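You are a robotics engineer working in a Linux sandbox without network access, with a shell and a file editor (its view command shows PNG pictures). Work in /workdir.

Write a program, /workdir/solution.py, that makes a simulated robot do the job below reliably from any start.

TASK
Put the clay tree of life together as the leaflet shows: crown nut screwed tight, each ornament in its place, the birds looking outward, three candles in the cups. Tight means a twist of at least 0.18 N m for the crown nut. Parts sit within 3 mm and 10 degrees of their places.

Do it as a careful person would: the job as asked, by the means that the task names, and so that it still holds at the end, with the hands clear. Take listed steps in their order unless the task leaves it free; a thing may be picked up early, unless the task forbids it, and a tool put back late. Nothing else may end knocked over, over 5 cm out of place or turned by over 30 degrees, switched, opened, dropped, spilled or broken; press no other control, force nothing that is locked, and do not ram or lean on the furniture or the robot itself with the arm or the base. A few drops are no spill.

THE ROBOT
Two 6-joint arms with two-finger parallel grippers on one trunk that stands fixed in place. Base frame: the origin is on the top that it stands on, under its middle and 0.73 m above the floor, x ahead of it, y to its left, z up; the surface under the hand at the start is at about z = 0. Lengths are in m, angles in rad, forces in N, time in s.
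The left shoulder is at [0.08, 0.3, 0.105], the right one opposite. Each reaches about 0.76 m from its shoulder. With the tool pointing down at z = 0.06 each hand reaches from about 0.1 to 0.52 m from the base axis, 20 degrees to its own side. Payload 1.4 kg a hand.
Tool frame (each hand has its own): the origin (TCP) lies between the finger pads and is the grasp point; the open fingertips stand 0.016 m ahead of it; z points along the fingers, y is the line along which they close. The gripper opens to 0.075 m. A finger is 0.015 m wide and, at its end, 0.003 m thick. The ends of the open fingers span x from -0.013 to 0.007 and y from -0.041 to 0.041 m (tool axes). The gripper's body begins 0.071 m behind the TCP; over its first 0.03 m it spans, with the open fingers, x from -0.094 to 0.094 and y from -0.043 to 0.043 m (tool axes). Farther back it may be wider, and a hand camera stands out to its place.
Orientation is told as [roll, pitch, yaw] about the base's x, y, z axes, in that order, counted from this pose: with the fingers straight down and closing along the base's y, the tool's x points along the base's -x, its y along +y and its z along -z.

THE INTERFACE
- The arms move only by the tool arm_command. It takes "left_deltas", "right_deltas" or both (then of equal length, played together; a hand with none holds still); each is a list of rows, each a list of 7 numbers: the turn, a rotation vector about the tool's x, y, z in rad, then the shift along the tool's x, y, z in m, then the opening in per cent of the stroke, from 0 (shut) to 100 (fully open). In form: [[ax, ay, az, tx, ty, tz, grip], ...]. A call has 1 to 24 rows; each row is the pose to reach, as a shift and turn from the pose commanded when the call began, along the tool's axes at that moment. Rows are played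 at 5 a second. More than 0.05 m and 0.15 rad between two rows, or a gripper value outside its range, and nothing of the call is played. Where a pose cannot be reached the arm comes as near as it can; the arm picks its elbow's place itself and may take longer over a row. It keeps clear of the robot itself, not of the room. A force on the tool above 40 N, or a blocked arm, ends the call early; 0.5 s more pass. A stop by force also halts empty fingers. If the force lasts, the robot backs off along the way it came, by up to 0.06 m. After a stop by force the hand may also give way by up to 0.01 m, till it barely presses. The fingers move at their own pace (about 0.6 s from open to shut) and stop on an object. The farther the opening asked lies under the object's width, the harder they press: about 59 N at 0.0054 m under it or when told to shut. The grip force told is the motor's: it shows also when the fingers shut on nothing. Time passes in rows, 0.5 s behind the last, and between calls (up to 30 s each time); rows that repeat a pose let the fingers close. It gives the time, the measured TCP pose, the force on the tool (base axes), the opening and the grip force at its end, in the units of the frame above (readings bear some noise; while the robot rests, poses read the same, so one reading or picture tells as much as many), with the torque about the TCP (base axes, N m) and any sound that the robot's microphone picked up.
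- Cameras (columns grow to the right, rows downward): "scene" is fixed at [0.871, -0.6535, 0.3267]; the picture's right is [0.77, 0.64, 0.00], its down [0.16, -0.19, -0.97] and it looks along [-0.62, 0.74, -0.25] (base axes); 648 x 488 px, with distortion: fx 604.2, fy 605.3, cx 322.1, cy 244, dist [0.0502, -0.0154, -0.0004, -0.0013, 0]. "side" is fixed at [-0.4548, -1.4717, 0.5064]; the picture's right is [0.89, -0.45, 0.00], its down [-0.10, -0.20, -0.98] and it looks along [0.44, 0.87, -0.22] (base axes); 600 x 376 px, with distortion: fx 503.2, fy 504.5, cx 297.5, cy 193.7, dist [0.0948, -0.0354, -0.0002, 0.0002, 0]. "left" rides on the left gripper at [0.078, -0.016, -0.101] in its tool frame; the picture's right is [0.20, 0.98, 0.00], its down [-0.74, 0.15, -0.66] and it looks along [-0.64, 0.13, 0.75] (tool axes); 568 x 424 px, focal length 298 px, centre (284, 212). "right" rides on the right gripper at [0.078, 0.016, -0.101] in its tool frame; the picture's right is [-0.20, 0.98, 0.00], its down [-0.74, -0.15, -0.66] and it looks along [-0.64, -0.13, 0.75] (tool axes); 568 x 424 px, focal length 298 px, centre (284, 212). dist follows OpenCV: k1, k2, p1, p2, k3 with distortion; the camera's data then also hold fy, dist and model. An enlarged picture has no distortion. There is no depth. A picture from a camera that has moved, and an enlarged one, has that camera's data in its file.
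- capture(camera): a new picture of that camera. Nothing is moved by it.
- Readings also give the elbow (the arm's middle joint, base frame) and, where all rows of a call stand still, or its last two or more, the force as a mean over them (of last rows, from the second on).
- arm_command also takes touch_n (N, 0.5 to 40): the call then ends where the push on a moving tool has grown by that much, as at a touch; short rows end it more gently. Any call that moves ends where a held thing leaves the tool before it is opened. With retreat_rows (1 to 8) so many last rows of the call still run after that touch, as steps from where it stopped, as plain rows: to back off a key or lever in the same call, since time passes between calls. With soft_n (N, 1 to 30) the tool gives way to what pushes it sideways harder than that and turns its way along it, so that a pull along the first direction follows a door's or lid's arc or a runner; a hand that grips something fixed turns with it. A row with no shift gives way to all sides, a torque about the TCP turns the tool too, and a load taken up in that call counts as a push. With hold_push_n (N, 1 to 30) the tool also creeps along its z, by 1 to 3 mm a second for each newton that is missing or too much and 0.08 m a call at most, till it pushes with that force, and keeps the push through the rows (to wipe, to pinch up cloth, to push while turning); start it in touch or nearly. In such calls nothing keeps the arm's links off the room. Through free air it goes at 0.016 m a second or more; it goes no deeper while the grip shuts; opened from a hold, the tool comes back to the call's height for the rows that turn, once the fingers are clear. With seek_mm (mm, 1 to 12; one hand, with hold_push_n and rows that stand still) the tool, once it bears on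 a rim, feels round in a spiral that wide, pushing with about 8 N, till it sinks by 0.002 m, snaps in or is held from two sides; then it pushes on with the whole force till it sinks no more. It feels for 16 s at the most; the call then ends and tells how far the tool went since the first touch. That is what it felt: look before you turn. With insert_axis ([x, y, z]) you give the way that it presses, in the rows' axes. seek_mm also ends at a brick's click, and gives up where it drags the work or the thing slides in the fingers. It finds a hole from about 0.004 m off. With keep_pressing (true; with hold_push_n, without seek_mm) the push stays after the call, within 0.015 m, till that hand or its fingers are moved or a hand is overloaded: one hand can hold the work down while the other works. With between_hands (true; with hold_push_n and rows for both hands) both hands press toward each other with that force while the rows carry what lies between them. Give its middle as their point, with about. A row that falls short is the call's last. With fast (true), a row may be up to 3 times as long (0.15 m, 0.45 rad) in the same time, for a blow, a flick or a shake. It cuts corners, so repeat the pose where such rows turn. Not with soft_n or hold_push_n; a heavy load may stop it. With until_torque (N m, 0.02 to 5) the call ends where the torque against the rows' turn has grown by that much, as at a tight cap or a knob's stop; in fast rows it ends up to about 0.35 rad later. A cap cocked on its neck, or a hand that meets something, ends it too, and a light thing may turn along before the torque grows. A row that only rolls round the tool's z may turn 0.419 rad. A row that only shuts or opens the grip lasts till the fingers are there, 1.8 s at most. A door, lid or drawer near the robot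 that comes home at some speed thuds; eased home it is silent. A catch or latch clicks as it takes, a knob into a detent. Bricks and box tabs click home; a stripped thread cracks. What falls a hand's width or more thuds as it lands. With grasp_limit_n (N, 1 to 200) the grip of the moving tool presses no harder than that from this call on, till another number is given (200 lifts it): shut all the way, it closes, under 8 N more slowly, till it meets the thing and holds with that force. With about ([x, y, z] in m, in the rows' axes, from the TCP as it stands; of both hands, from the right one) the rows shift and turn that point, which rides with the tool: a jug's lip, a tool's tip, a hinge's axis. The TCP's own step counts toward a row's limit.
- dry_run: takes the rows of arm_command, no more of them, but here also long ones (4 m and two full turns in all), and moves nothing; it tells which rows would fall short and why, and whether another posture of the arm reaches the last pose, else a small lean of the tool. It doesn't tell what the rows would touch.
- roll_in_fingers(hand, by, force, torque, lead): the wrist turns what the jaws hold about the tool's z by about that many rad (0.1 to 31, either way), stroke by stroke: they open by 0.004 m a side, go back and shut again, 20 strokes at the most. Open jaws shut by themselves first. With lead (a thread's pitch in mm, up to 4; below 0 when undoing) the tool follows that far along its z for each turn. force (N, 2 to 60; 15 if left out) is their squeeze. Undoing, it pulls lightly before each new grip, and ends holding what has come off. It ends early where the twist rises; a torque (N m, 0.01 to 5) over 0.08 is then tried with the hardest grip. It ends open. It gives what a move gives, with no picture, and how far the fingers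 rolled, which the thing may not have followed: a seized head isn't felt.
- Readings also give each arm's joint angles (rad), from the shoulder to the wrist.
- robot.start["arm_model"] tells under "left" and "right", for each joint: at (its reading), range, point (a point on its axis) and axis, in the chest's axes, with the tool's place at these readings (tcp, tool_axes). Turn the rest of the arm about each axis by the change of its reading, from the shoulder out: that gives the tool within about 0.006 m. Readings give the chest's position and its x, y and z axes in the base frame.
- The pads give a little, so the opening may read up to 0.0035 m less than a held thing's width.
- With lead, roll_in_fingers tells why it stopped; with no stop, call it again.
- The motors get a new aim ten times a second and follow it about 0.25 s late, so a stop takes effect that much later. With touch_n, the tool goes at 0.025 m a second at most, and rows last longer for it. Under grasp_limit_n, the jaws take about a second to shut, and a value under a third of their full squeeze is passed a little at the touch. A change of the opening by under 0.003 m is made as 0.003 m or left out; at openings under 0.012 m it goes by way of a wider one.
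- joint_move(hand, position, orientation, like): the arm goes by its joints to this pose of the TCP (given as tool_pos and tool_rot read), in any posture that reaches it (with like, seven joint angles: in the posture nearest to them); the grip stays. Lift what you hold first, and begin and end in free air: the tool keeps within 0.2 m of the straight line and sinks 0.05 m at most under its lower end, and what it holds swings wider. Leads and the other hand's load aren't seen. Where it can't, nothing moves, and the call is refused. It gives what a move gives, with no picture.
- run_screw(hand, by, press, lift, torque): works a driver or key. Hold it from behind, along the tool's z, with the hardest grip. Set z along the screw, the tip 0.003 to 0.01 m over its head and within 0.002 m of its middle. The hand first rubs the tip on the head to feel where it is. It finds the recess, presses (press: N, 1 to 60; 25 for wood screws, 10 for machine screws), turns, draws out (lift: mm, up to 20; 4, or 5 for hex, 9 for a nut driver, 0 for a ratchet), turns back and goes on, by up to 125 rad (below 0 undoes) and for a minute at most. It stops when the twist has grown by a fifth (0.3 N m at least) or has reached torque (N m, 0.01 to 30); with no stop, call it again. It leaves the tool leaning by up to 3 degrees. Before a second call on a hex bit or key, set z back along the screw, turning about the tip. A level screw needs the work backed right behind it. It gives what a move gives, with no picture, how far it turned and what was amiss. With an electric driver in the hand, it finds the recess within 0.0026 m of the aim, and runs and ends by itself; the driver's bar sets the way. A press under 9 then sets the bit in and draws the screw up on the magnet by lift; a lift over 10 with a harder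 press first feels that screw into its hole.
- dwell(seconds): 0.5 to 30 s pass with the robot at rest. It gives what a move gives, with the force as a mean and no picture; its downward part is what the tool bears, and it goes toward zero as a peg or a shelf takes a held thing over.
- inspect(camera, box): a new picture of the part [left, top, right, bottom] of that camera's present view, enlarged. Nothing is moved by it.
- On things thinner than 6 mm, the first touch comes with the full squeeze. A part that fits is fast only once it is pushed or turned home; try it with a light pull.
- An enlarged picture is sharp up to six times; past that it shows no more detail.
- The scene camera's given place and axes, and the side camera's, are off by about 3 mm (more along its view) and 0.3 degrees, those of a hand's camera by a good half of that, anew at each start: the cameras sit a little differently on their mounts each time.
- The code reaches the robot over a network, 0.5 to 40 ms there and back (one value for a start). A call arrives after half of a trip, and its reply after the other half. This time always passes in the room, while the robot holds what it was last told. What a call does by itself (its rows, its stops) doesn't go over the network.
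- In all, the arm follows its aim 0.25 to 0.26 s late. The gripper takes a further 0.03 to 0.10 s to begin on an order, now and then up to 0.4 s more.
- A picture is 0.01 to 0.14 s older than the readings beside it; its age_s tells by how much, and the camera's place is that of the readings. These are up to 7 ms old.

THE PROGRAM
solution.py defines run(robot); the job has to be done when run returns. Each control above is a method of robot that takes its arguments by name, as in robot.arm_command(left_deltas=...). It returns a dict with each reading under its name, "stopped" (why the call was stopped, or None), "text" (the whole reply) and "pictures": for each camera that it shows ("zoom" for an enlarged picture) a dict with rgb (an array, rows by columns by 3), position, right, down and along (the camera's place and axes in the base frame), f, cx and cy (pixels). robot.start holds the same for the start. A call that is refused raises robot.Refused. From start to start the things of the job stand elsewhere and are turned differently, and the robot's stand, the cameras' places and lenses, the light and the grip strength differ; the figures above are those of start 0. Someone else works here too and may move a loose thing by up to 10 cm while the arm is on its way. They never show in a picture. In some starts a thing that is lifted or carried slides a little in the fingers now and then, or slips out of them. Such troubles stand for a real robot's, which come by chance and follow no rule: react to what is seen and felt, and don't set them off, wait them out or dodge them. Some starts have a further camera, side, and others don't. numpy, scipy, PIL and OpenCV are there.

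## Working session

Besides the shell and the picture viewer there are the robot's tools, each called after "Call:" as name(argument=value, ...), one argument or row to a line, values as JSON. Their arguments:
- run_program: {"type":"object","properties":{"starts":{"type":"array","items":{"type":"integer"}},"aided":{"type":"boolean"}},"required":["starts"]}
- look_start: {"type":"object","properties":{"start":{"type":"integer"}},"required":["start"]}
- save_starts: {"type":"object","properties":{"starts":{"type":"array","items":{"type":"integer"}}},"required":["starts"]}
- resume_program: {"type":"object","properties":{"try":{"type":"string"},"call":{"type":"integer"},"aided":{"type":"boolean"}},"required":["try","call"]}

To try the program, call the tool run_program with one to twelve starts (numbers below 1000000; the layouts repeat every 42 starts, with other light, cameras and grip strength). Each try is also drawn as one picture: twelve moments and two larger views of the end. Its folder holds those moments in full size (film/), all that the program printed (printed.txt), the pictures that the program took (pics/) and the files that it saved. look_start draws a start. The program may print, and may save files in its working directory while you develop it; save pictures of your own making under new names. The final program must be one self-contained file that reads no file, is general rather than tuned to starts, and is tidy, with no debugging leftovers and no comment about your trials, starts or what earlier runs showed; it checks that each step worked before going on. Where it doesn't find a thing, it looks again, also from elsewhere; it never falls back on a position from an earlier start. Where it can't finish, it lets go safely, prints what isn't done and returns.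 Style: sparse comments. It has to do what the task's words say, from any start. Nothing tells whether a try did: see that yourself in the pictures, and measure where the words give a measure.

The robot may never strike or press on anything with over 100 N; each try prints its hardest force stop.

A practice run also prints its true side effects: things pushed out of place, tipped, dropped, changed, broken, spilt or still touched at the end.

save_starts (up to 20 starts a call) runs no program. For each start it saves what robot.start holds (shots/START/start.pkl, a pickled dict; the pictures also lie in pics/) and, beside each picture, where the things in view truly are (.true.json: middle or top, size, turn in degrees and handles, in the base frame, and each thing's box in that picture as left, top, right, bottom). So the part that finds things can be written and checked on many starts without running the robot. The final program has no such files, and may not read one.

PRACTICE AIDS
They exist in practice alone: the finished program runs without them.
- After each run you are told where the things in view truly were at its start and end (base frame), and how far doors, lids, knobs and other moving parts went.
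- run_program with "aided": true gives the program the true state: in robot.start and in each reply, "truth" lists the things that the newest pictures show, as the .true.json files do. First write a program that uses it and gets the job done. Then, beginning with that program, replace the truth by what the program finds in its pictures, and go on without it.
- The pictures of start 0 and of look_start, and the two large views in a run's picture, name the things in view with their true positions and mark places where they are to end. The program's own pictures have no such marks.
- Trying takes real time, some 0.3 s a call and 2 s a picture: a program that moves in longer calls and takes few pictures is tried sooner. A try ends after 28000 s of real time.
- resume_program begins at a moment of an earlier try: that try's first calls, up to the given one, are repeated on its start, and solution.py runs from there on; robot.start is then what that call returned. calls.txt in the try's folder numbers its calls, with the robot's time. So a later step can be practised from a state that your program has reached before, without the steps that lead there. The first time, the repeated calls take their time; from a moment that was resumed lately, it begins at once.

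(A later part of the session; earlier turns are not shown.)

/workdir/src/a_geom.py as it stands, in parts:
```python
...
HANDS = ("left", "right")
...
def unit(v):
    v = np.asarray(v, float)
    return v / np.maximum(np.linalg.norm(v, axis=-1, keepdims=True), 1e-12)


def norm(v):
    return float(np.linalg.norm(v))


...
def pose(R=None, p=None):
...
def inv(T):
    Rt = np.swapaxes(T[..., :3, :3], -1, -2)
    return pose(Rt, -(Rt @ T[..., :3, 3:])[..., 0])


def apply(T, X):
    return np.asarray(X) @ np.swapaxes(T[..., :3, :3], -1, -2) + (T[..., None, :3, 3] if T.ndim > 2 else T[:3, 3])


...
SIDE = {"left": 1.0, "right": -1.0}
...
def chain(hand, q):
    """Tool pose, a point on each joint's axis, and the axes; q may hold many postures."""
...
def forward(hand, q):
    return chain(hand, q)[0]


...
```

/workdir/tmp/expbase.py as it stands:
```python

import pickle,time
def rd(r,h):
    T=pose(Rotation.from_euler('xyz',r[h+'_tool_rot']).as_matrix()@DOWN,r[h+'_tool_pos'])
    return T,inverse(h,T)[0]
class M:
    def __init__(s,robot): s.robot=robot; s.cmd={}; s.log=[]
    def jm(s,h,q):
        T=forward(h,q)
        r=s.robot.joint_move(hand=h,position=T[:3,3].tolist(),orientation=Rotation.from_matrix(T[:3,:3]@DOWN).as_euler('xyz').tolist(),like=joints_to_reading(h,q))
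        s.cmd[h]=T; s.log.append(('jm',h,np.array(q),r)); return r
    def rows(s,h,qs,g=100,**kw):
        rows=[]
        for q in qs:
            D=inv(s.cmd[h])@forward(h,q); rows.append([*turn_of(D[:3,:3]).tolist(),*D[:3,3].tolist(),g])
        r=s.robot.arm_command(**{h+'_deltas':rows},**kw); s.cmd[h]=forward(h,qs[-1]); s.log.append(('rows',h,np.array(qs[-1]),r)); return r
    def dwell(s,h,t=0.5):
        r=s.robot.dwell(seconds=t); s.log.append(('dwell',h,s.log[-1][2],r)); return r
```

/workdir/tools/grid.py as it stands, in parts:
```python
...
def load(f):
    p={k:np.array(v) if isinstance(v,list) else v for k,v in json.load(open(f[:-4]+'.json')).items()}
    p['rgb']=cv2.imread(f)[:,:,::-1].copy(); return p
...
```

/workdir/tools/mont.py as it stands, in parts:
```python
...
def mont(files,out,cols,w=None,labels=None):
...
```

View /workdir/tmp/m1.png

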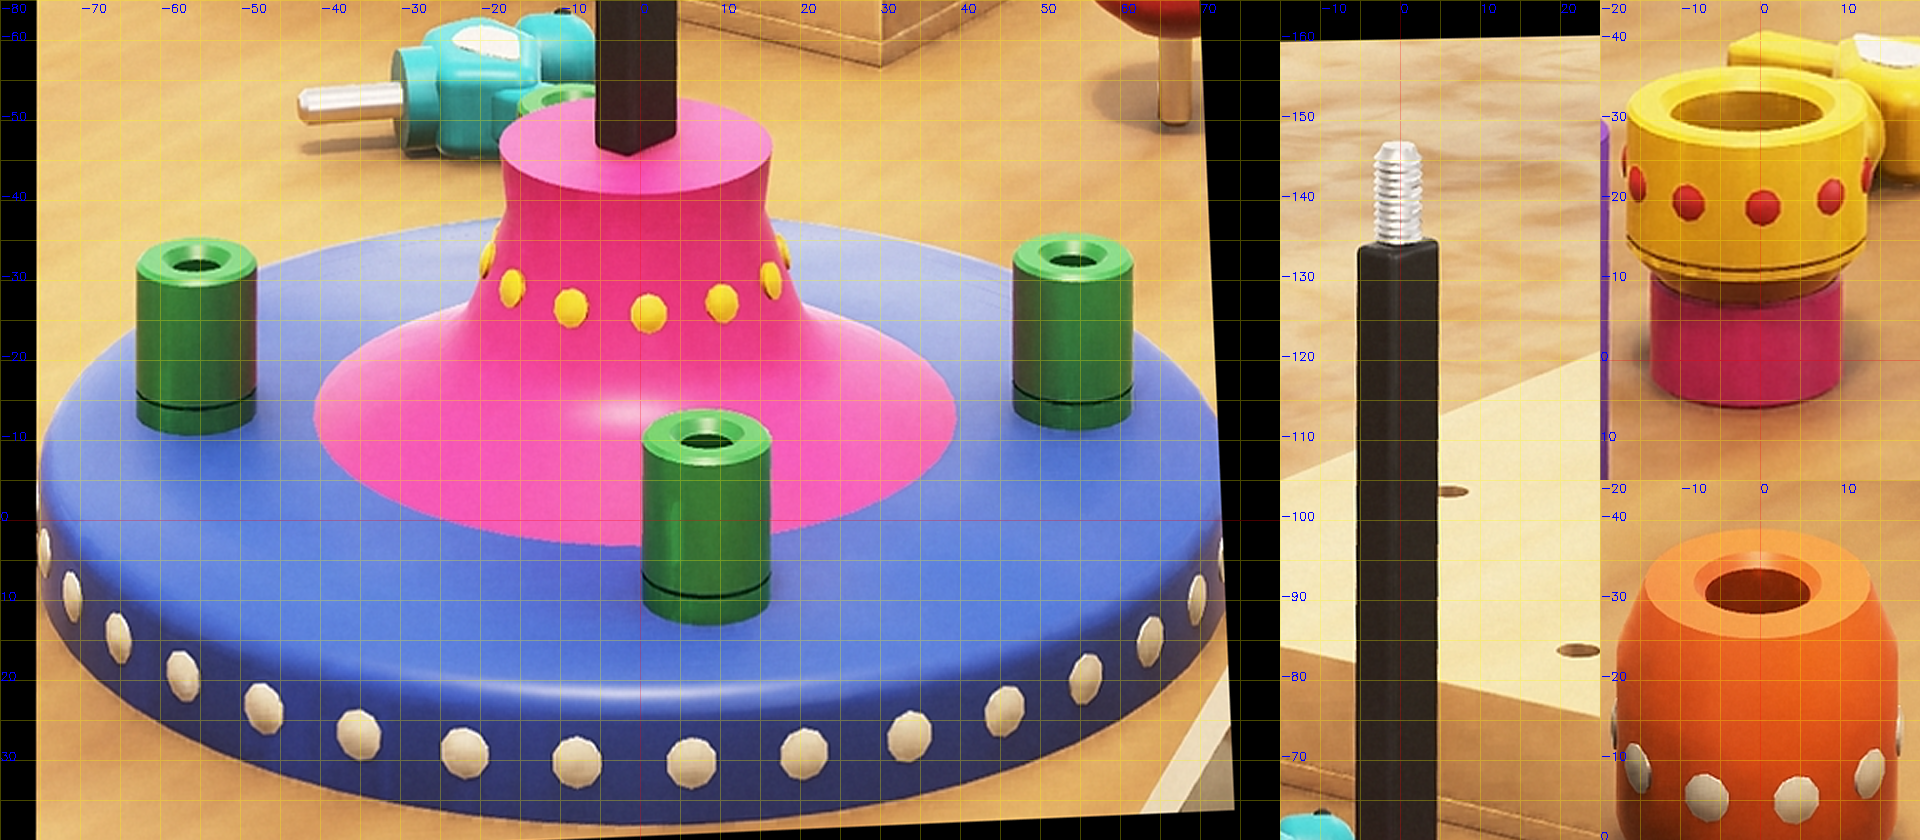

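View /workdir/tmp/m2.png

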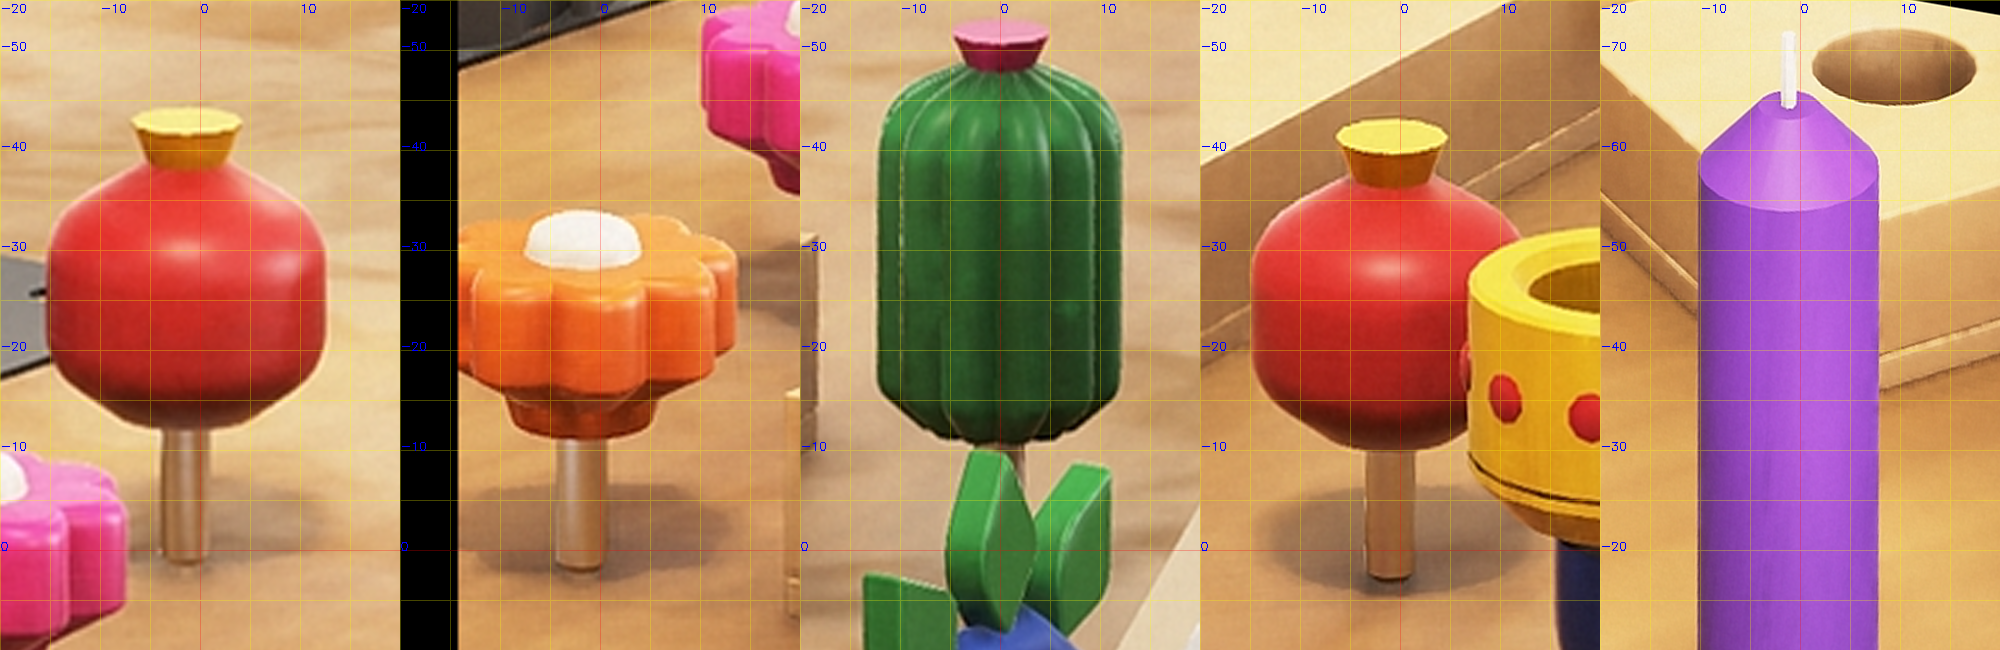

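```bash
cd /workdir; cat > tmp/exp2.py <<'E'

MOUNT={h:pose(np.array([[0.2028*s,0.9792,0],[-0.7386,0.1529*s,-0.6566],[-0.6429,0.1333*s,0.7543]]).T,[0.0777,-0.0161*s,-0.1008]) for h,s in SIDE.items()}
HP=np.array([[0,.041,.016],[0,-.041,.016],[-.094,.07,-.05],[-.094,-.07,-.05],[.015,.07,-.05],[.015,-.07,-.05],[.095,0,-.09],[.095,0,-.125],[-.044,0,-.1],[-.044,0,-.17],[0.03,0,-0.115],[-.044,0,-.05]])
def safe(h,Q,foot,zmin=0.095):
    T,P,A=chain(h,Q); X=apply(T,HP)
    X=np.concatenate([X,P[...,3:5,:]-[0,0,0.04]],-2)
    ok=(X[...,2]>zmin).all(-1)
    ok&=~((np.hypot(X[...,0]-foot[0],X[...,1]-foot[1])<0.075)&(X[...,2]<0.2)).any(-1)
    ok&=~((X[...,0]>0.46+X[...,2]*0.5)&(X[...,2]<0.33)).any(-1)
    ok&=(np.hypot(X[...,0],X[...,1])>0.14).all(-1)&(X[...,1]*SIDE[h]>-0.12).all(-1)&(np.abs(X[...,1])<0.6).all(-1)&(X[...,0]>0.02).all(-1)
    return ok
def run(robot):
    rng=np.random.default_rng(1)
    m=M(robot); S=robot.start; TT=S['truth']; foot=np.array([t for t in TT if t['name']=='tree foot'][0]['centre'])
    out=[]
    park={h:np.array([0.35*SIDE[h],-0.3,1.5,1.2,0,0]) for h in HANDS}
    for h in HANDS: m.jm(h,park[h])
    for h in HANDS:
        for g in (100,66,33,0,100):
            r=m.rows(h,[park[h]]*5,g)
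            out.append(('finger',h,g,r,robot.inspect(camera=h,box=[142,100,426,312])['pictures']['zoom']))
    for h in HANDS:
        Q=rng.uniform([-1.6,-0.6,0.5,-0.3,-1.1,-2.0],[1.6,1.1,2.4,1.45,1.1,2.0],(150000,6))
        Q=Q[safe(h,Q,foot)]; T=forward(h,Q); k=T[:,2,2]<-0.3; Q=Q[k];T=T[k]
        C=inv(T@MOUNT[h]); CW=(T@MOUNT[h])[:,:3,3]
        jobs=[]
        seen=set()
        for t in TT:
            c=np.array(t['centre'])
            if t['name']=='tree foot': jobs.append((t,c-[0,0,0.015],34,0.1,0.2,0.36)); continue
            if (c[1]>0)!=(h=='left'): continue
            if t['name']=='long bough':
                a=np.radians(t['yaw'])
                for k in (-0.1,0,0.1): jobs.append((t,c+k*np.array([np.cos(a),np.sin(a),0]),3,0.065,0.2,0.4))
            elif t['name'] not in seen or 'bird' in t['name']: jobs.append((t,c,4 if t['name'] in('clay bird','short bough') else 2,0.075 if 'bough' in t['name'] else 0.045,0.18,0.34))
            seen.add(t['name'])
        cur=park[h]
        for t,c,n,rad,d0,d1 in jobs:
            X=(C[:,:3,:3]@c)+C[:,:3,3]; d=np.linalg.norm(X,axis=1); u=284+297.6*X[:,0]/X[:,2]; v=212+297.6*X[:,1]/X[:,2]; rp=297.6*rad/d
            ok=np.where((X[:,2]>0)&(d>d0)&(d<d1)&(np.abs(u-284)<250-rp)&(v>0.85*rp)&(v<200-0.6*rp))[0]
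            if not len(ok): print('none',t['name']); continue
            dirs=unit(CW[ok]-c); chosen=[]
            for i in range(n):
                if t['name']=='tree foot': sc=rng.random(len(ok))
                else: sc=(np.min([np.linalg.norm(dirs-e,axis=1) for e in chosen],0) if chosen else 1-dirs[:,2])-1.5*d[ok]
                for j in np.argsort(-sc)[:200]:
                    q=Q[ok[j]]; path=None
                    for via in ([],[park[h]]):
                        W=[cur]+via+[q]
                        if all(safe(h,np.linspace(a,b,25),foot,0.085).all() for a,b in zip(W,W[1:])): path=W;break
                    if path: break
                if not path: continue
                chosen.append(dirs[j]); j=ok[j]
                rows=[]
                for a,b in zip(path,path[1:]):
                    k=int(max(np.abs(b-a).sum()/0.13,2)); L=np.linspace(a,b,400); F=forward(h,L)
                    st=np.maximum(np.linalg.norm(np.diff(F[:,:3,3],axis=0),axis=1)/0.045,Rotation.from_matrix(F[1:,:3,:3]@np.swapaxes(F[:-1,:3,:3],1,2)).magnitude()/0.14)
                    cs=np.r_[0,np.cumsum(st)]; k=int(cs[-1])+1
                    rows+=list(L[np.minimum(np.searchsorted(cs,np.arange(1,k+1)*cs[-1]/k),399)])
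                rows+=[q]*3
                for a in range(0,len(rows),18): r=m.rows(h,rows[a:a+18])
                if r['stopped']: print(r['stopped'])
                cur=q
                w=max(rp[j]*1.34,48);hh=w*424/568
                box=[max(0,u[j]-w),max(0,v[j]-hh),min(568,u[j]+w),min(424,v[j]+hh)]
                z=robot.inspect(camera=h,box=[int(b) for b in box])['pictures']['zoom']
                out.append((t,h,q,r,z))
        m.jm(h,park[h])
    pickle.dump(out,open('data.pkl','wb'))
E
cat src/a_geom.py tmp/expbase.py tmp/exp2.py > solution.py
```

```text
(no output)
```

Call:
run_program(
  starts=[8],
  aided=true,
)

```text
start 8: the program ran to its end; ended at 465 s after 275 calls; force stops 0; side effects: none; picture: runs/011_start8/film.png
truly, at the start (base frame, m): tree foot middle [0.206, 0.0, 0.075], turned -70.0 degrees; long bough middle [0.488, 0.217, 0.031], turned 92.0 degrees; trunk bead middle [0.349, 0.095, 0.018], turned 83.0 degrees; short bough middle [0.526, -0.202, 0.021], turned 11.0 degrees; clay cactus middle [0.153, 0.38, 0.026], turned -169.0 degrees; clay pomegranate middle [0.413, 0.425, 0.02], turned -43.0 degrees; clay flower middle [0.412, 0.135, 0.016], turned -7.0 degrees; clay bird middle [0.19, 0.315, 0.007], turned 96.0 degrees; clay bird middle [0.41, 0.355, 0.007], turned -179.0 degrees; clay flower middle [0.062, 0.148, 0.016], turned 2.0 degrees; clay cactus middle [0.15, 0.145, 0.026], turned 45.0 degrees; clay pomegranate middle [0.424, 0.219, 0.02], turned 135.0 degrees; purple candle middle [0.22, -0.143, 0.034], turned 171.0 degrees; purple candle middle [0.366, 0.04, 0.034], turned 1.0 degrees; purple candle middle [0.343, -0.087, 0.034], turned 177.0 degrees; crown nut middle [0.429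, -0.286, 0.017], turned -164.0 degrees
truly, at the end (base frame, m): tree foot middle [0.206, 0.0, 0.075], turned -70.0 degrees; long bough middle [0.488, 0.217, 0.031], turned 92.0 degrees; trunk bead middle [0.349, 0.095, 0.018], turned 83.0 degrees; short bough middle [0.526, -0.202, 0.021], turned 11.0 degrees; clay cactus middle [0.153, 0.38, 0.026], turned -169.0 degrees; clay pomegranate middle [0.413, 0.425, 0.02], turned -43.0 degrees; clay flower middle [0.412, 0.135, 0.016], turned -7.0 degrees; clay bird middle [0.19, 0.315, 0.007], turned 96.0 degrees; clay bird middle [0.41, 0.355, 0.007], turned -179.0 degrees; clay flower middle [0.062, 0.148, 0.016], turned 2.0 degrees; clay cactus middle [0.15, 0.145, 0.026], turned 45.0 degrees; clay pomegranate middle [0.424, 0.219, 0.02], turned 135.0 degrees; purple candle middle [0.22, -0.143, 0.034], turned 171.0 degrees; purple candle middle [0.366, 0.04, 0.034], turned 1.0 degrees; purple candle middle [0.343, -0.087, 0.034], turned 177.0 degrees; crown nut middle [0.429, -0.286, 0.017], turned -164.0 degrees
```

```bash
cd /workdir; ls; ls runs src tools tmp; cat src/a_geom.py
```

```text
pics
runs
shots
solution.py
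src
start0
tmp
tools
runs:
004_start1
005_start10
005_start14
005_start18
005_start24
005_start26
005_start31
005_start33
005_start37
005_start38
005_start4
005_start7
005_start9
006_start0
007_start0
008_start12
008_start8
009_start12
010_start12
011_start8

src:
a_geom.py

tmp:
exp1.py
exp2.py
expbase.py
m1.png
m2.png

tools:
grid.py
kin.py
lay.py
mont.py
import itertools

import cv2
import numpy as np
from scipy.spatial import ConvexHull, cKDTree
from scipy.spatial.transform import Rotation

MM = 1e-3
DEG = np.pi / 180
EX, EY, EZ = np.eye(3)
DOWN = np.diag([-1.0, 1.0, -1.0])
HANDS = ("left", "right")


# ---------------------------------------------------------------- geometry

def unit(v):
    v = np.asarray(v, float)
    return v / np.maximum(np.linalg.norm(v, axis=-1, keepdims=True), 1e-12)


def norm(v):
    return float(np.linalg.norm(v))


def wrap(a):
    return (a + np.pi) % (2 * np.pi) - np.pi


def turn(v):
    return cv2.Rodrigues(np.asarray(v, float))[0]


def turn_of(R):
    return Rotation.from_matrix(R).as_rotvec()


def spin(axis, a):
    """Rotation matrices about a coordinate axis; a may be an array."""
    a = np.asarray(a, float)
    R = np.zeros(a.shape + (3, 3))
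    i, j = (axis + 1) % 3, (axis + 2) % 3
    R[..., axis, axis] = 1
    R[..., i, i] = R[..., j, j] = np.cos(a)
    R[..., j, i] = np.sin(a)
    R[..., i, j] = -np.sin(a)
    return R


def pose(R=None, p=None):
    R = np.eye(3) if R is None else np.asarray(R)
    T = np.zeros(R.shape[:-2] + (4, 4))
    T[..., :3, :3] = R
    T[..., 3, 3] = 1
    if p is not None:
        T[..., :3, 3] = p
    return T


def inv(T):
    Rt = np.swapaxes(T[..., :3, :3], -1, -2)
    return pose(Rt, -(Rt @ T[..., :3, 3:])[..., 0])


def apply(T, X):
    return np.asarray(X) @ np.swapaxes(T[..., :3, :3], -1, -2) + (T[..., None, :3, 3] if T.ndim > 2 else T[:3, 3])


def shifted(T, d):
    T = T.copy()
    T[..., :3, 3] += d
    return T


def nudged(T, x, about=None):
    """T turned by x[:3] about a point (its own origin if none), then shifted by x[3:]."""
    c = T[:3, 3] if about is None else about
    R = turn(x[:3])
    return pose(R, c - R @ c + x[3:]) @ T


def gap(A, B):
    """The nudge that takes A to B."""
    return np.r_[turn_of(B[:3, :3] @ A[:3, :3].T), B[:3, 3] - A[:3, 3]]


def swing(a, b):
    """The least rotation that takes direction a to direction b."""
    axis = np.cross(a, b)
    if norm(axis) < 1e-9:
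        axis = np.cross(a, EX if abs(a[0]) < 0.9 else EY)
    return turn(unit(axis) * np.arccos(np.clip(unit(a) @ unit(b), -1, 1)))


def angle(a, b):
    return float(np.arccos(np.clip(unit(a) @ unit(b), -1, 1)))


def heading(T):
    return float(np.arctan2(T[1, 0], T[0, 0]))


# ---------------------------------------------------------------- arm kinematics
# Joints are counted alike for both arms: yaw, shoulder, elbow, wrist pitch, wrist side tilt, roll.

SIDE = {"left": 1.0, "right": -1.0}
BASE = {"left": np.array([0.06, 0.3, 0.0]), "right": np.array([0.06, -0.3, 0.0])}
SHOULDER = np.array([0.02, 0.0, 0.105])
UPPER_ARM, FOREARM, WRIST_DROP = 0.264, np.array([0.245, 0.0, 0.06]), 0.074
WRIST_TO_TCP = np.array([0.044, 0.0, 0.1663])
JOINT_LOW = np.array([-2.58, -1.536, 0.035, -1.536, -1.536, -2.059])
JOINT_HIGH = np.array([2.58, 2.059, 3.054, 1.536, 1.536, 2.059])


def joints_from_reading(hand, read):
    s = SIDE[hand]
    return np.array([-s * read[0], read[1], read[3], read[4], s * (read[5] - np.pi / 2), s * read[6]])


def joints_to_reading(hand, q):
    s = SIDE[hand]
    return [float(v) for v in (-s * q[0], q[1], 0.0, q[2], q[3], s * q[4] + np.pi / 2, s * q[5])]


def chain(hand, q):
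    """Tool pose, a point on each joint's axis, and the axes; q may hold many postures."""
    q = np.asarray(q, float)
    yaw = spin(2, q[..., 0])
    shoulder = BASE[hand] + yaw @ SHOULDER
    elbow = shoulder + yaw @ spin(1, q[..., 1]) @ (UPPER_ARM * EZ)
    knuckle = elbow + yaw @ spin(1, q[..., 1] + q[..., 2] - np.pi / 2) @ FOREARM
    pitch = yaw @ spin(1, q[..., 1] + q[..., 2] + q[..., 3] - np.pi)
    wrist = knuckle - WRIST_DROP * pitch[..., 2]
    side = pitch @ spin(0, q[..., 4])
    R = side @ spin(2, q[..., 5]) @ DOWN
    points = np.stack([BASE[hand] + 0 * wrist, shoulder, elbow, knuckle, wrist, wrist], -2)
    axes = np.stack([yaw[..., 2], yaw[..., 1], yaw[..., 1], yaw[..., 1], pitch[..., 0], side[..., 2]], -2)
    return pose(R, wrist + R @ WRIST_TO_TCP), points, axes


def forward(hand, q):
    return chain(hand, q)[0]


def jacobian(hand, q):
    T, points, axes = chain(hand, q)
    return np.vstack([axes.T, np.cross(axes, T[:3, 3] - points).T])


def inverse(hand, T):
    """Joints for tool poses, and how far (rad) they stay inside the joints' ranges; below 0 is out of reach."""
    R = T[..., :3, :3]
    w = T[..., :3, 3] - R @ WRIST_TO_TCP - BASE[hand]
    yaw = np.arctan2(w[..., 1], w[..., 0])
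    M = spin(2, -yaw) @ R @ DOWN
    side = np.arcsin(np.clip(-M[..., 1, 2], -1, 1))
    pitch = np.arctan2(M[..., 0, 2], M[..., 2, 2])
    roll = np.arctan2(M[..., 1, 0], M[..., 1, 1])
    r = np.hypot(w[..., 0], w[..., 1]) + WRIST_DROP * np.sin(pitch) - SHOULDER[0]
    z = w[..., 2] + WRIST_DROP * np.cos(pitch) - SHOULDER[2]
    fore = norm(FOREARM)
    c = (r * r + z * z - UPPER_ARM ** 2 - fore ** 2) / (2 * UPPER_ARM * fore)
    bend = np.arccos(np.clip(c, -1, 1))
    shoulder = np.arctan2(r, z) - np.arctan2(fore * np.sin(bend), UPPER_ARM + fore * np.cos(bend))
    elbow = bend + np.arctan2(FOREARM[2], FOREARM[0])
    q = np.stack([yaw, shoulder, elbow, wrap(pitch + np.pi - shoulder - elbow), side, roll], -1)
    room = np.minimum(q - JOINT_LOW, JOINT_HIGH - q).min(-1)
    room = np.minimum(room, np.where(c < 1, bend - 0.35, -c))
    return q, np.minimum(room, 5 * (np.hypot(w[..., 0], w[..., 1]) - 0.07))
```

```bash
cd /workdir; cat tmp/expbase.py; cat tmp/exp2.py; cat tools/grid.py tools/mont.py tools/lay.py
```

```text
import pickle,time
def rd(r,h):
    T=pose(Rotation.from_euler('xyz',r[h+'_tool_rot']).as_matrix()@DOWN,r[h+'_tool_pos'])
    return T,inverse(h,T)[0]
class M:
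    def __init__(s,robot): s.robot=robot; s.cmd={}; s.log=[]
    def jm(s,h,q):
        T=forward(h,q)
        r=s.robot.joint_move(hand=h,position=T[:3,3].tolist(),orientation=Rotation.from_matrix(T[:3,:3]@DOWN).as_euler('xyz').tolist(),like=joints_to_reading(h,q))
        s.cmd[h]=T; s.log.append(('jm',h,np.array(q),r)); return r
    def rows(s,h,qs,g=100,**kw):
        rows=[]
        for q in qs:
            D=inv(s.cmd[h])@forward(h,q); rows.append([*turn_of(D[:3,:3]).tolist(),*D[:3,3].tolist(),g])
        r=s.robot.arm_command(**{h+'_deltas':rows},**kw); s.cmd[h]=forward(h,qs[-1]); s.log.append(('rows',h,np.array(qs[-1]),r)); return r
    def dwell(s,h,t=0.5):
        r=s.robot.dwell(seconds=t); s.log.append(('dwell',h,s.log[-1][2],r)); return r

MOUNT={h:pose(np.array([[0.2028*s,0.9792,0],[-0.7386,0.1529*s,-0.6566],[-0.6429,0.1333*s,0.7543]]).T,[0.0777,-0.0161*s,-0.1008]) for h,s in SIDE.items()}
HP=np.array([[0,.041,.016],[0,-.041,.016],[-.094,.07,-.05],[-.094,-.07,-.05],[.015,.07,-.05],[.015,-.07,-.05],[.095,0,-.09],[.095,0,-.125],[-.044,0,-.1],[-.044,0,-.17],[0.03,0,-0.115],[-.044,0,-.05]])
def safe(h,Q,foot,zmin=0.095):
    T,P,A=chain(h,Q); X=apply(T,HP)
    X=np.concatenate([X,P[...,3:5,:]-[0,0,0.04]],-2)
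    ok=(X[...,2]>zmin).all(-1)
    ok&=~((np.hypot(X[...,0]-foot[0],X[...,1]-foot[1])<0.075)&(X[...,2]<0.2)).any(-1)
    ok&=~((X[...,0]>0.46+X[...,2]*0.5)&(X[...,2]<0.33)).any(-1)
    ok&=(np.hypot(X[...,0],X[...,1])>0.14).all(-1)&(X[...,1]*SIDE[h]>-0.12).all(-1)&(np.abs(X[...,1])<0.6).all(-1)&(X[...,0]>0.02).all(-1)
    return ok
def run(robot):
    rng=np.random.default_rng(1)
    m=M(robot); S=robot.start; TT=S['truth']; foot=np.array([t for t in TT if t['name']=='tree foot'][0]['centre'])
    out=[]
    park={h:np.array([0.35*SIDE[h],-0.3,1.5,1.2,0,0]) for h in HANDS}
    for h in HANDS: m.jm(h,park[h])
    for h in HANDS:
        for g in (100,66,33,0,100):
            r=m.rows(h,[park[h]]*5,g)
            out.append(('finger',h,g,r,robot.inspect(camera=h,box=[142,100,426,312])['pictures']['zoom']))
    for h in HANDS:
        Q=rng.uniform([-1.6,-0.6,0.5,-0.3,-1.1,-2.0],[1.6,1.1,2.4,1.45,1.1,2.0],(150000,6))
        Q=Q[safe(h,Q,foot)]; T=forward(h,Q); k=T[:,2,2]<-0.3; Q=Q[k];T=T[k]
        C=inv(T@MOUNT[h]); CW=(T@MOUNT[h])[:,:3,3]
        jobs=[]
        seen=set()
        for t in TT:
            c=np.array(t['centre'])
            if t['name']=='tree foot': jobs.append((t,c-[0,0,0.015],34,0.1,0.2,0.36)); continue
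            if (c[1]>0)!=(h=='left'): continue
            if t['name']=='long bough':
                a=np.radians(t['yaw'])
                for k in (-0.1,0,0.1): jobs.append((t,c+k*np.array([np.cos(a),np.sin(a),0]),3,0.065,0.2,0.4))
            elif t['name'] not in seen or 'bird' in t['name']: jobs.append((t,c,4 if t['name'] in('clay bird','short bough') else 2,0.075 if 'bough' in t['name'] else 0.045,0.18,0.34))
            seen.add(t['name'])
        cur=park[h]
        for t,c,n,rad,d0,d1 in jobs:
            X=(C[:,:3,:3]@c)+C[:,:3,3]; d=np.linalg.norm(X,axis=1); u=284+297.6*X[:,0]/X[:,2]; v=212+297.6*X[:,1]/X[:,2]; rp=297.6*rad/d
            ok=np.where((X[:,2]>0)&(d>d0)&(d<d1)&(np.abs(u-284)<250-rp)&(v>0.85*rp)&(v<200-0.6*rp))[0]
            if not len(ok): print('none',t['name']); continue
            dirs=unit(CW[ok]-c); chosen=[]
            for i in range(n):
                if t['name']=='tree foot': sc=rng.random(len(ok))
                else: sc=(np.min([np.linalg.norm(dirs-e,axis=1) for e in chosen],0) if chosen else 1-dirs[:,2])-1.5*d[ok]
                for j in np.argsort(-sc)[:200]:
                    q=Q[ok[j]]; path=None
                    for via in ([],[park[h]]):
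                        W=[cur]+via+[q]
                        if all(safe(h,np.linspace(a,b,25),foot,0.085).all() for a,b in zip(W,W[1:])): path=W;break
                    if path: break
                if not path: continue
                chosen.append(dirs[j]); j=ok[j]
                rows=[]
                for a,b in zip(path,path[1:]):
                    k=int(max(np.abs(b-a).sum()/0.13,2)); L=np.linspace(a,b,400); F=forward(h,L)
                    st=np.maximum(np.linalg.norm(np.diff(F[:,:3,3],axis=0),axis=1)/0.045,Rotation.from_matrix(F[1:,:3,:3]@np.swapaxes(F[:-1,:3,:3],1,2)).magnitude()/0.14)
                    cs=np.r_[0,np.cumsum(st)]; k=int(cs[-1])+1
                    rows+=list(L[np.minimum(np.searchsorted(cs,np.arange(1,k+1)*cs[-1]/k),399)])
                rows+=[q]*3
                for a in range(0,len(rows),18): r=m.rows(h,rows[a:a+18])
                if r['stopped']: print(r['stopped'])
                cur=q
                w=max(rp[j]*1.34,48);hh=w*424/568
                box=[max(0,u[j]-w),max(0,v[j]-hh),min(568,u[j]+w),min(424,v[j]+hh)]
                z=robot.inspect(camera=h,box=[int(b) for b in box])['pictures']['zoom']
                out.append((t,h,q,r,z))
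        m.jm(h,park[h])
    pickle.dump(out,open('data.pkl','wb'))
import cv2,json,numpy as np
from scipy.spatial.transform import Rotation as Rot
def load(f):
    p={k:np.array(v) if isinstance(v,list) else v for k,v in json.load(open(f[:-4]+'.json')).items()}
    p['rgb']=cv2.imread(f)[:,:,::-1].copy(); return p
def proj(p,X):
    d=np.asarray(X)-p['position']; z=d@p['along']
    return np.stack([p['cx']+p['f']*(d@p['right'])/z,p['cy']+p['f']*(d@p['down'])/z],-1)
def ortho(p,O,U,V,ur,vr,s,step=10,gain=1.0):
    us=np.arange(ur[0],ur[1],1/s);vs=np.arange(vr[0],vr[1],1/s)
    X=O+us[None,:,None]*1e-3*np.array(U)+vs[:,None,None]*1e-3*np.array(V)
    uv=(proj(p,X)-0.5).astype(np.float32)
    im=cv2.remap(p['rgb'][:,:,::-1].copy(),uv[...,0],uv[...,1],cv2.INTER_CUBIC)
    if gain!=1: im=(255*(im/255.)**(1/gain)).astype(np.uint8)
    g=im.copy()
    for u in range(int(np.ceil(ur[0]/step))*step,int(ur[1]),step):
        x=int((u-ur[0])*s);cv2.line(g,(x,0),(x,g.shape[0]),(0,255,255) if u else (0,0,255),1)
    for v in range(int(np.ceil(vr[0]/step))*step,int(vr[1]),step):
        y=int((v-vr[0])*s);cv2.line(g,(0,y),(g.shape[1],y),(0,255,255) if v else (0,0,255),1)
    im=cv2.addWeighted(im,0.72,g,0.28,0)
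    for u in range(int(np.ceil(ur[0]/step/2))*step*2,int(ur[1]),step*2): cv2.putText(im,str(u),(int((u-ur[0])*s),12),0,0.4,(255,0,0),1)
    for v in range(int(np.ceil(vr[0]/step/2))*step*2,int(vr[1]),step*2): cv2.putText(im,str(v),(0,int((v-vr[0])*s)),0,0.4,(255,0,0),1)
    return im
R0=np.diag([-1.,1,-1])
def rot(r): return Rot.from_euler('xyz',r).as_matrix()@R0
import sys,cv2,numpy as np
def mont(files,out,cols,w=None,labels=None):
    ims=[cv2.imread(f) if isinstance(f,str) else f for f in files]
    if w: ims=[cv2.resize(i,(w,int(i.shape[0]*w/i.shape[1])),interpolation=cv2.INTER_AREA if i.shape[1]>w else cv2.INTER_CUBIC) for i in ims]
    H=max(i.shape[0] for i in ims);W=max(i.shape[1] for i in ims)
    rows=(len(ims)+cols-1)//cols
    M=np.zeros((rows*H,cols*W,3),np.uint8)
    for k,i in enumerate(ims):
        i=i.copy()
        if labels: cv2.putText(i,str(labels[k]),(4,16),0,0.55,(0,255,255),2)
        M[k//cols*H:k//cols*H+i.shape[0],k%cols*W:k%cols*W+i.shape[1]]=i
    cv2.imwrite(out,M)
if __name__=='__main__':
    out=sys.argv[1];cols=int(sys.argv[2]);w=int(sys.argv[3]) or None
    fs=sys.argv[4:]
    mont(fs,out,cols,w,[f.split('/')[-1][:-4] if 'shots' not in f else f.split('/')[1] for f in fs])
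import json,glob,pickle,numpy as np
def truth(s):
    T={}
    for f in glob.glob(f'/workdir/shots/{s}/pics/*.true.json'):
        for t in json.load(open(f))['things']:
            T[(t['name'],tuple(t['centre']))]=t
    return [T[k] for k in sorted(T)]
if __name__=='__main__':
  for s in range(42):
    T=truth(s)
    f=[t for t in T if t['name']=='tree foot'][0]
    b=[t for t in T if t['name']=='long bough'][0]
    odd=[(t['name'],t['centre'],t['tilt']) for t in T if (t['name']=='clay bird')!=(t['tilt']!=0) or (t['name']=='clay bird' and t['tilt']!=90) or t['foot_top_z'][0]>0.002]
    print(s,'foot',f['centre'][:2],f['yaw'],'LB',b['centre'][:2],b['yaw'],odd, set(tuple(t['size']) for t in T if t['name'] in('tree foot','long bough')))
```

```bash
cd /workdir; cat > tmp/v1.py <<'E'
import pickle,sys,cv2,numpy as np
sys.path.insert(0,'tools'); from mont import mont
D=pickle.load(open('runs/011_start8/data.pkl','rb'))
print(len(D))
for i,d in enumerate(D):
    if i>=10 and d[0]['name']=='tree foot' and i not in (10,): continue
    print(i,d[0] if isinstance(d[0],str) else (d[0]['name'],d[0]['centre'],d[0]['yaw'],d[0]['tilt']),d[1],round(d[4]['f']))
idx=[i for i,d in enumerate(D) if i>=10 and d[0]['name']!='tree foot']
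for k in range(0,len(idx),20):
    mont([D[i][4]['rgb'][:,:,::-1] for i in idx[k:k+20]],f'tmp/m{k//20+1}.png',5,380,idx[k:k+20])
print(D[10][3].keys()); print(D[10][4].keys())
E
python tmp/v1.py
```

```text
113
0 finger left 595
1 finger left 595
2 finger left 595
3 finger left 595
4 finger left 595
5 finger right 595
6 finger right 595
7 finger right 595
8 finger right 595
9 finger right 595
10 ('tree foot', [0.206, 0.0, 0.075], -70.0, 0) left 644
44 ('long bough', [0.488, 0.217, 0.031], 92.0, 0) left 914
45 ('long bough', [0.488, 0.217, 0.031], 92.0, 0) left 994
46 ('long bough', [0.488, 0.217, 0.031], 92.0, 0) left 971
47 ('long bough', [0.488, 0.217, 0.031], 92.0, 0) left 819
48 ('long bough', [0.488, 0.217, 0.031], 92.0, 0) left 889
49 ('long bough', [0.488, 0.217, 0.031], 92.0, 0) left 786
50 ('long bough', [0.488, 0.217, 0.031], 92.0, 0) left 864
51 ('long bough', [0.488, 0.217, 0.031], 92.0, 0) left 713
52 ('long bough', [0.488, 0.217, 0.031], 92.0, 0) left 871
53 ('trunk bead', [0.349, 0.095, 0.018], 83.0, 0) left 1496
54 ('trunk bead', [0.349, 0.095, 0.018], 83.0, 0) left 1147
55 ('clay cactus', [0.153, 0.38, 0.026], -169.0, 0) left 1166
56 ('clay cactus', [0.153, 0.38, 0.026], -169.0, 0) left 1050
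57 ('clay pomegranate', [0.413, 0.425, 0.02], -43.0, 0) left 1457
58 ('clay pomegranate', [0.413, 0.425, 0.02], -43.0, 0) left 994
59 ('clay flower', [0.412, 0.135, 0.016], -7.0, 0) left 1119
60 ('clay flower', [0.412, 0.135, 0.016], -7.0, 0) left 1202
61 ('clay bird', [0.19, 0.315, 0.007], 96.0, 90) left 1288
62 ('clay bird', [0.19, 0.315, 0.007], 96.0, 90) left 1352
63 ('clay bird', [0.19, 0.315, 0.007], 96.0, 90) left 1558
64 ('clay bird', [0.19, 0.315, 0.007], 96.0, 90) left 1050
65 ('clay bird', [0.41, 0.355, 0.007], -179.0, 90) left 1409
66 ('clay bird', [0.41, 0.355, 0.007], -179.0, 90) left 1274
67 ('clay bird', [0.41, 0.355, 0.007], -179.0, 90) left 1031
68 ('clay bird', [0.41, 0.355, 0.007], -179.0, 90) left 1179
69 ('purple candle', [0.366, 0.04, 0.034], 1.0, 0) left 1127
70 ('purple candle', [0.366, 0.04, 0.034], 1.0, 0) left 1001
105 ('short bough', [0.526, -0.202, 0.021], 11.0, 0) right 693
106 ('short bough', [0.526, -0.202, 0.021], 11.0, 0) right 921
107 ('short bough', [0.526, -0.202, 0.021], 11.0, 0) right 949
108 ('short bough', [0.526, -0.202, 0.021], 11.0, 0) right 678
109 ('purple candle', [0.22, -0.143, 0.034], 171.0, 0) right 1213
110 ('purple candle', [0.22, -0.143, 0.034], 171.0, 0) right 1043
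111 ('crown nut', [0.429, -0.286, 0.017], -164.0, 0) right 1352
112 ('crown nut', [0.429, -0.286, 0.017], -164.0, 0) right 1182
dict_keys(['stopped', 'text', 'time_s', 'left_tool_pos', 'left_tool_rot', 'left_ft_force', 'left_mean force', 'left_wrist_torque', 'left_grip_width', 'left_gripper_force', 'left_joint angles', 'left_elbow', 'right_tool_pos', 'right_tool_rot', 'right_ft_force', 'right_mean force', 'right_wrist_torque', 'right_grip_width', 'right_gripper_force', 'right_joint angles', 'right_elbow', "left joints allow a turn about the tool's z of", 'chest position', 'chest axes', 'truth', 'pictures'])
dict_keys(['position', 'right', 'down', 'along', 'f', 'cx', 'cy', 'age_s', 'rgb'])
```

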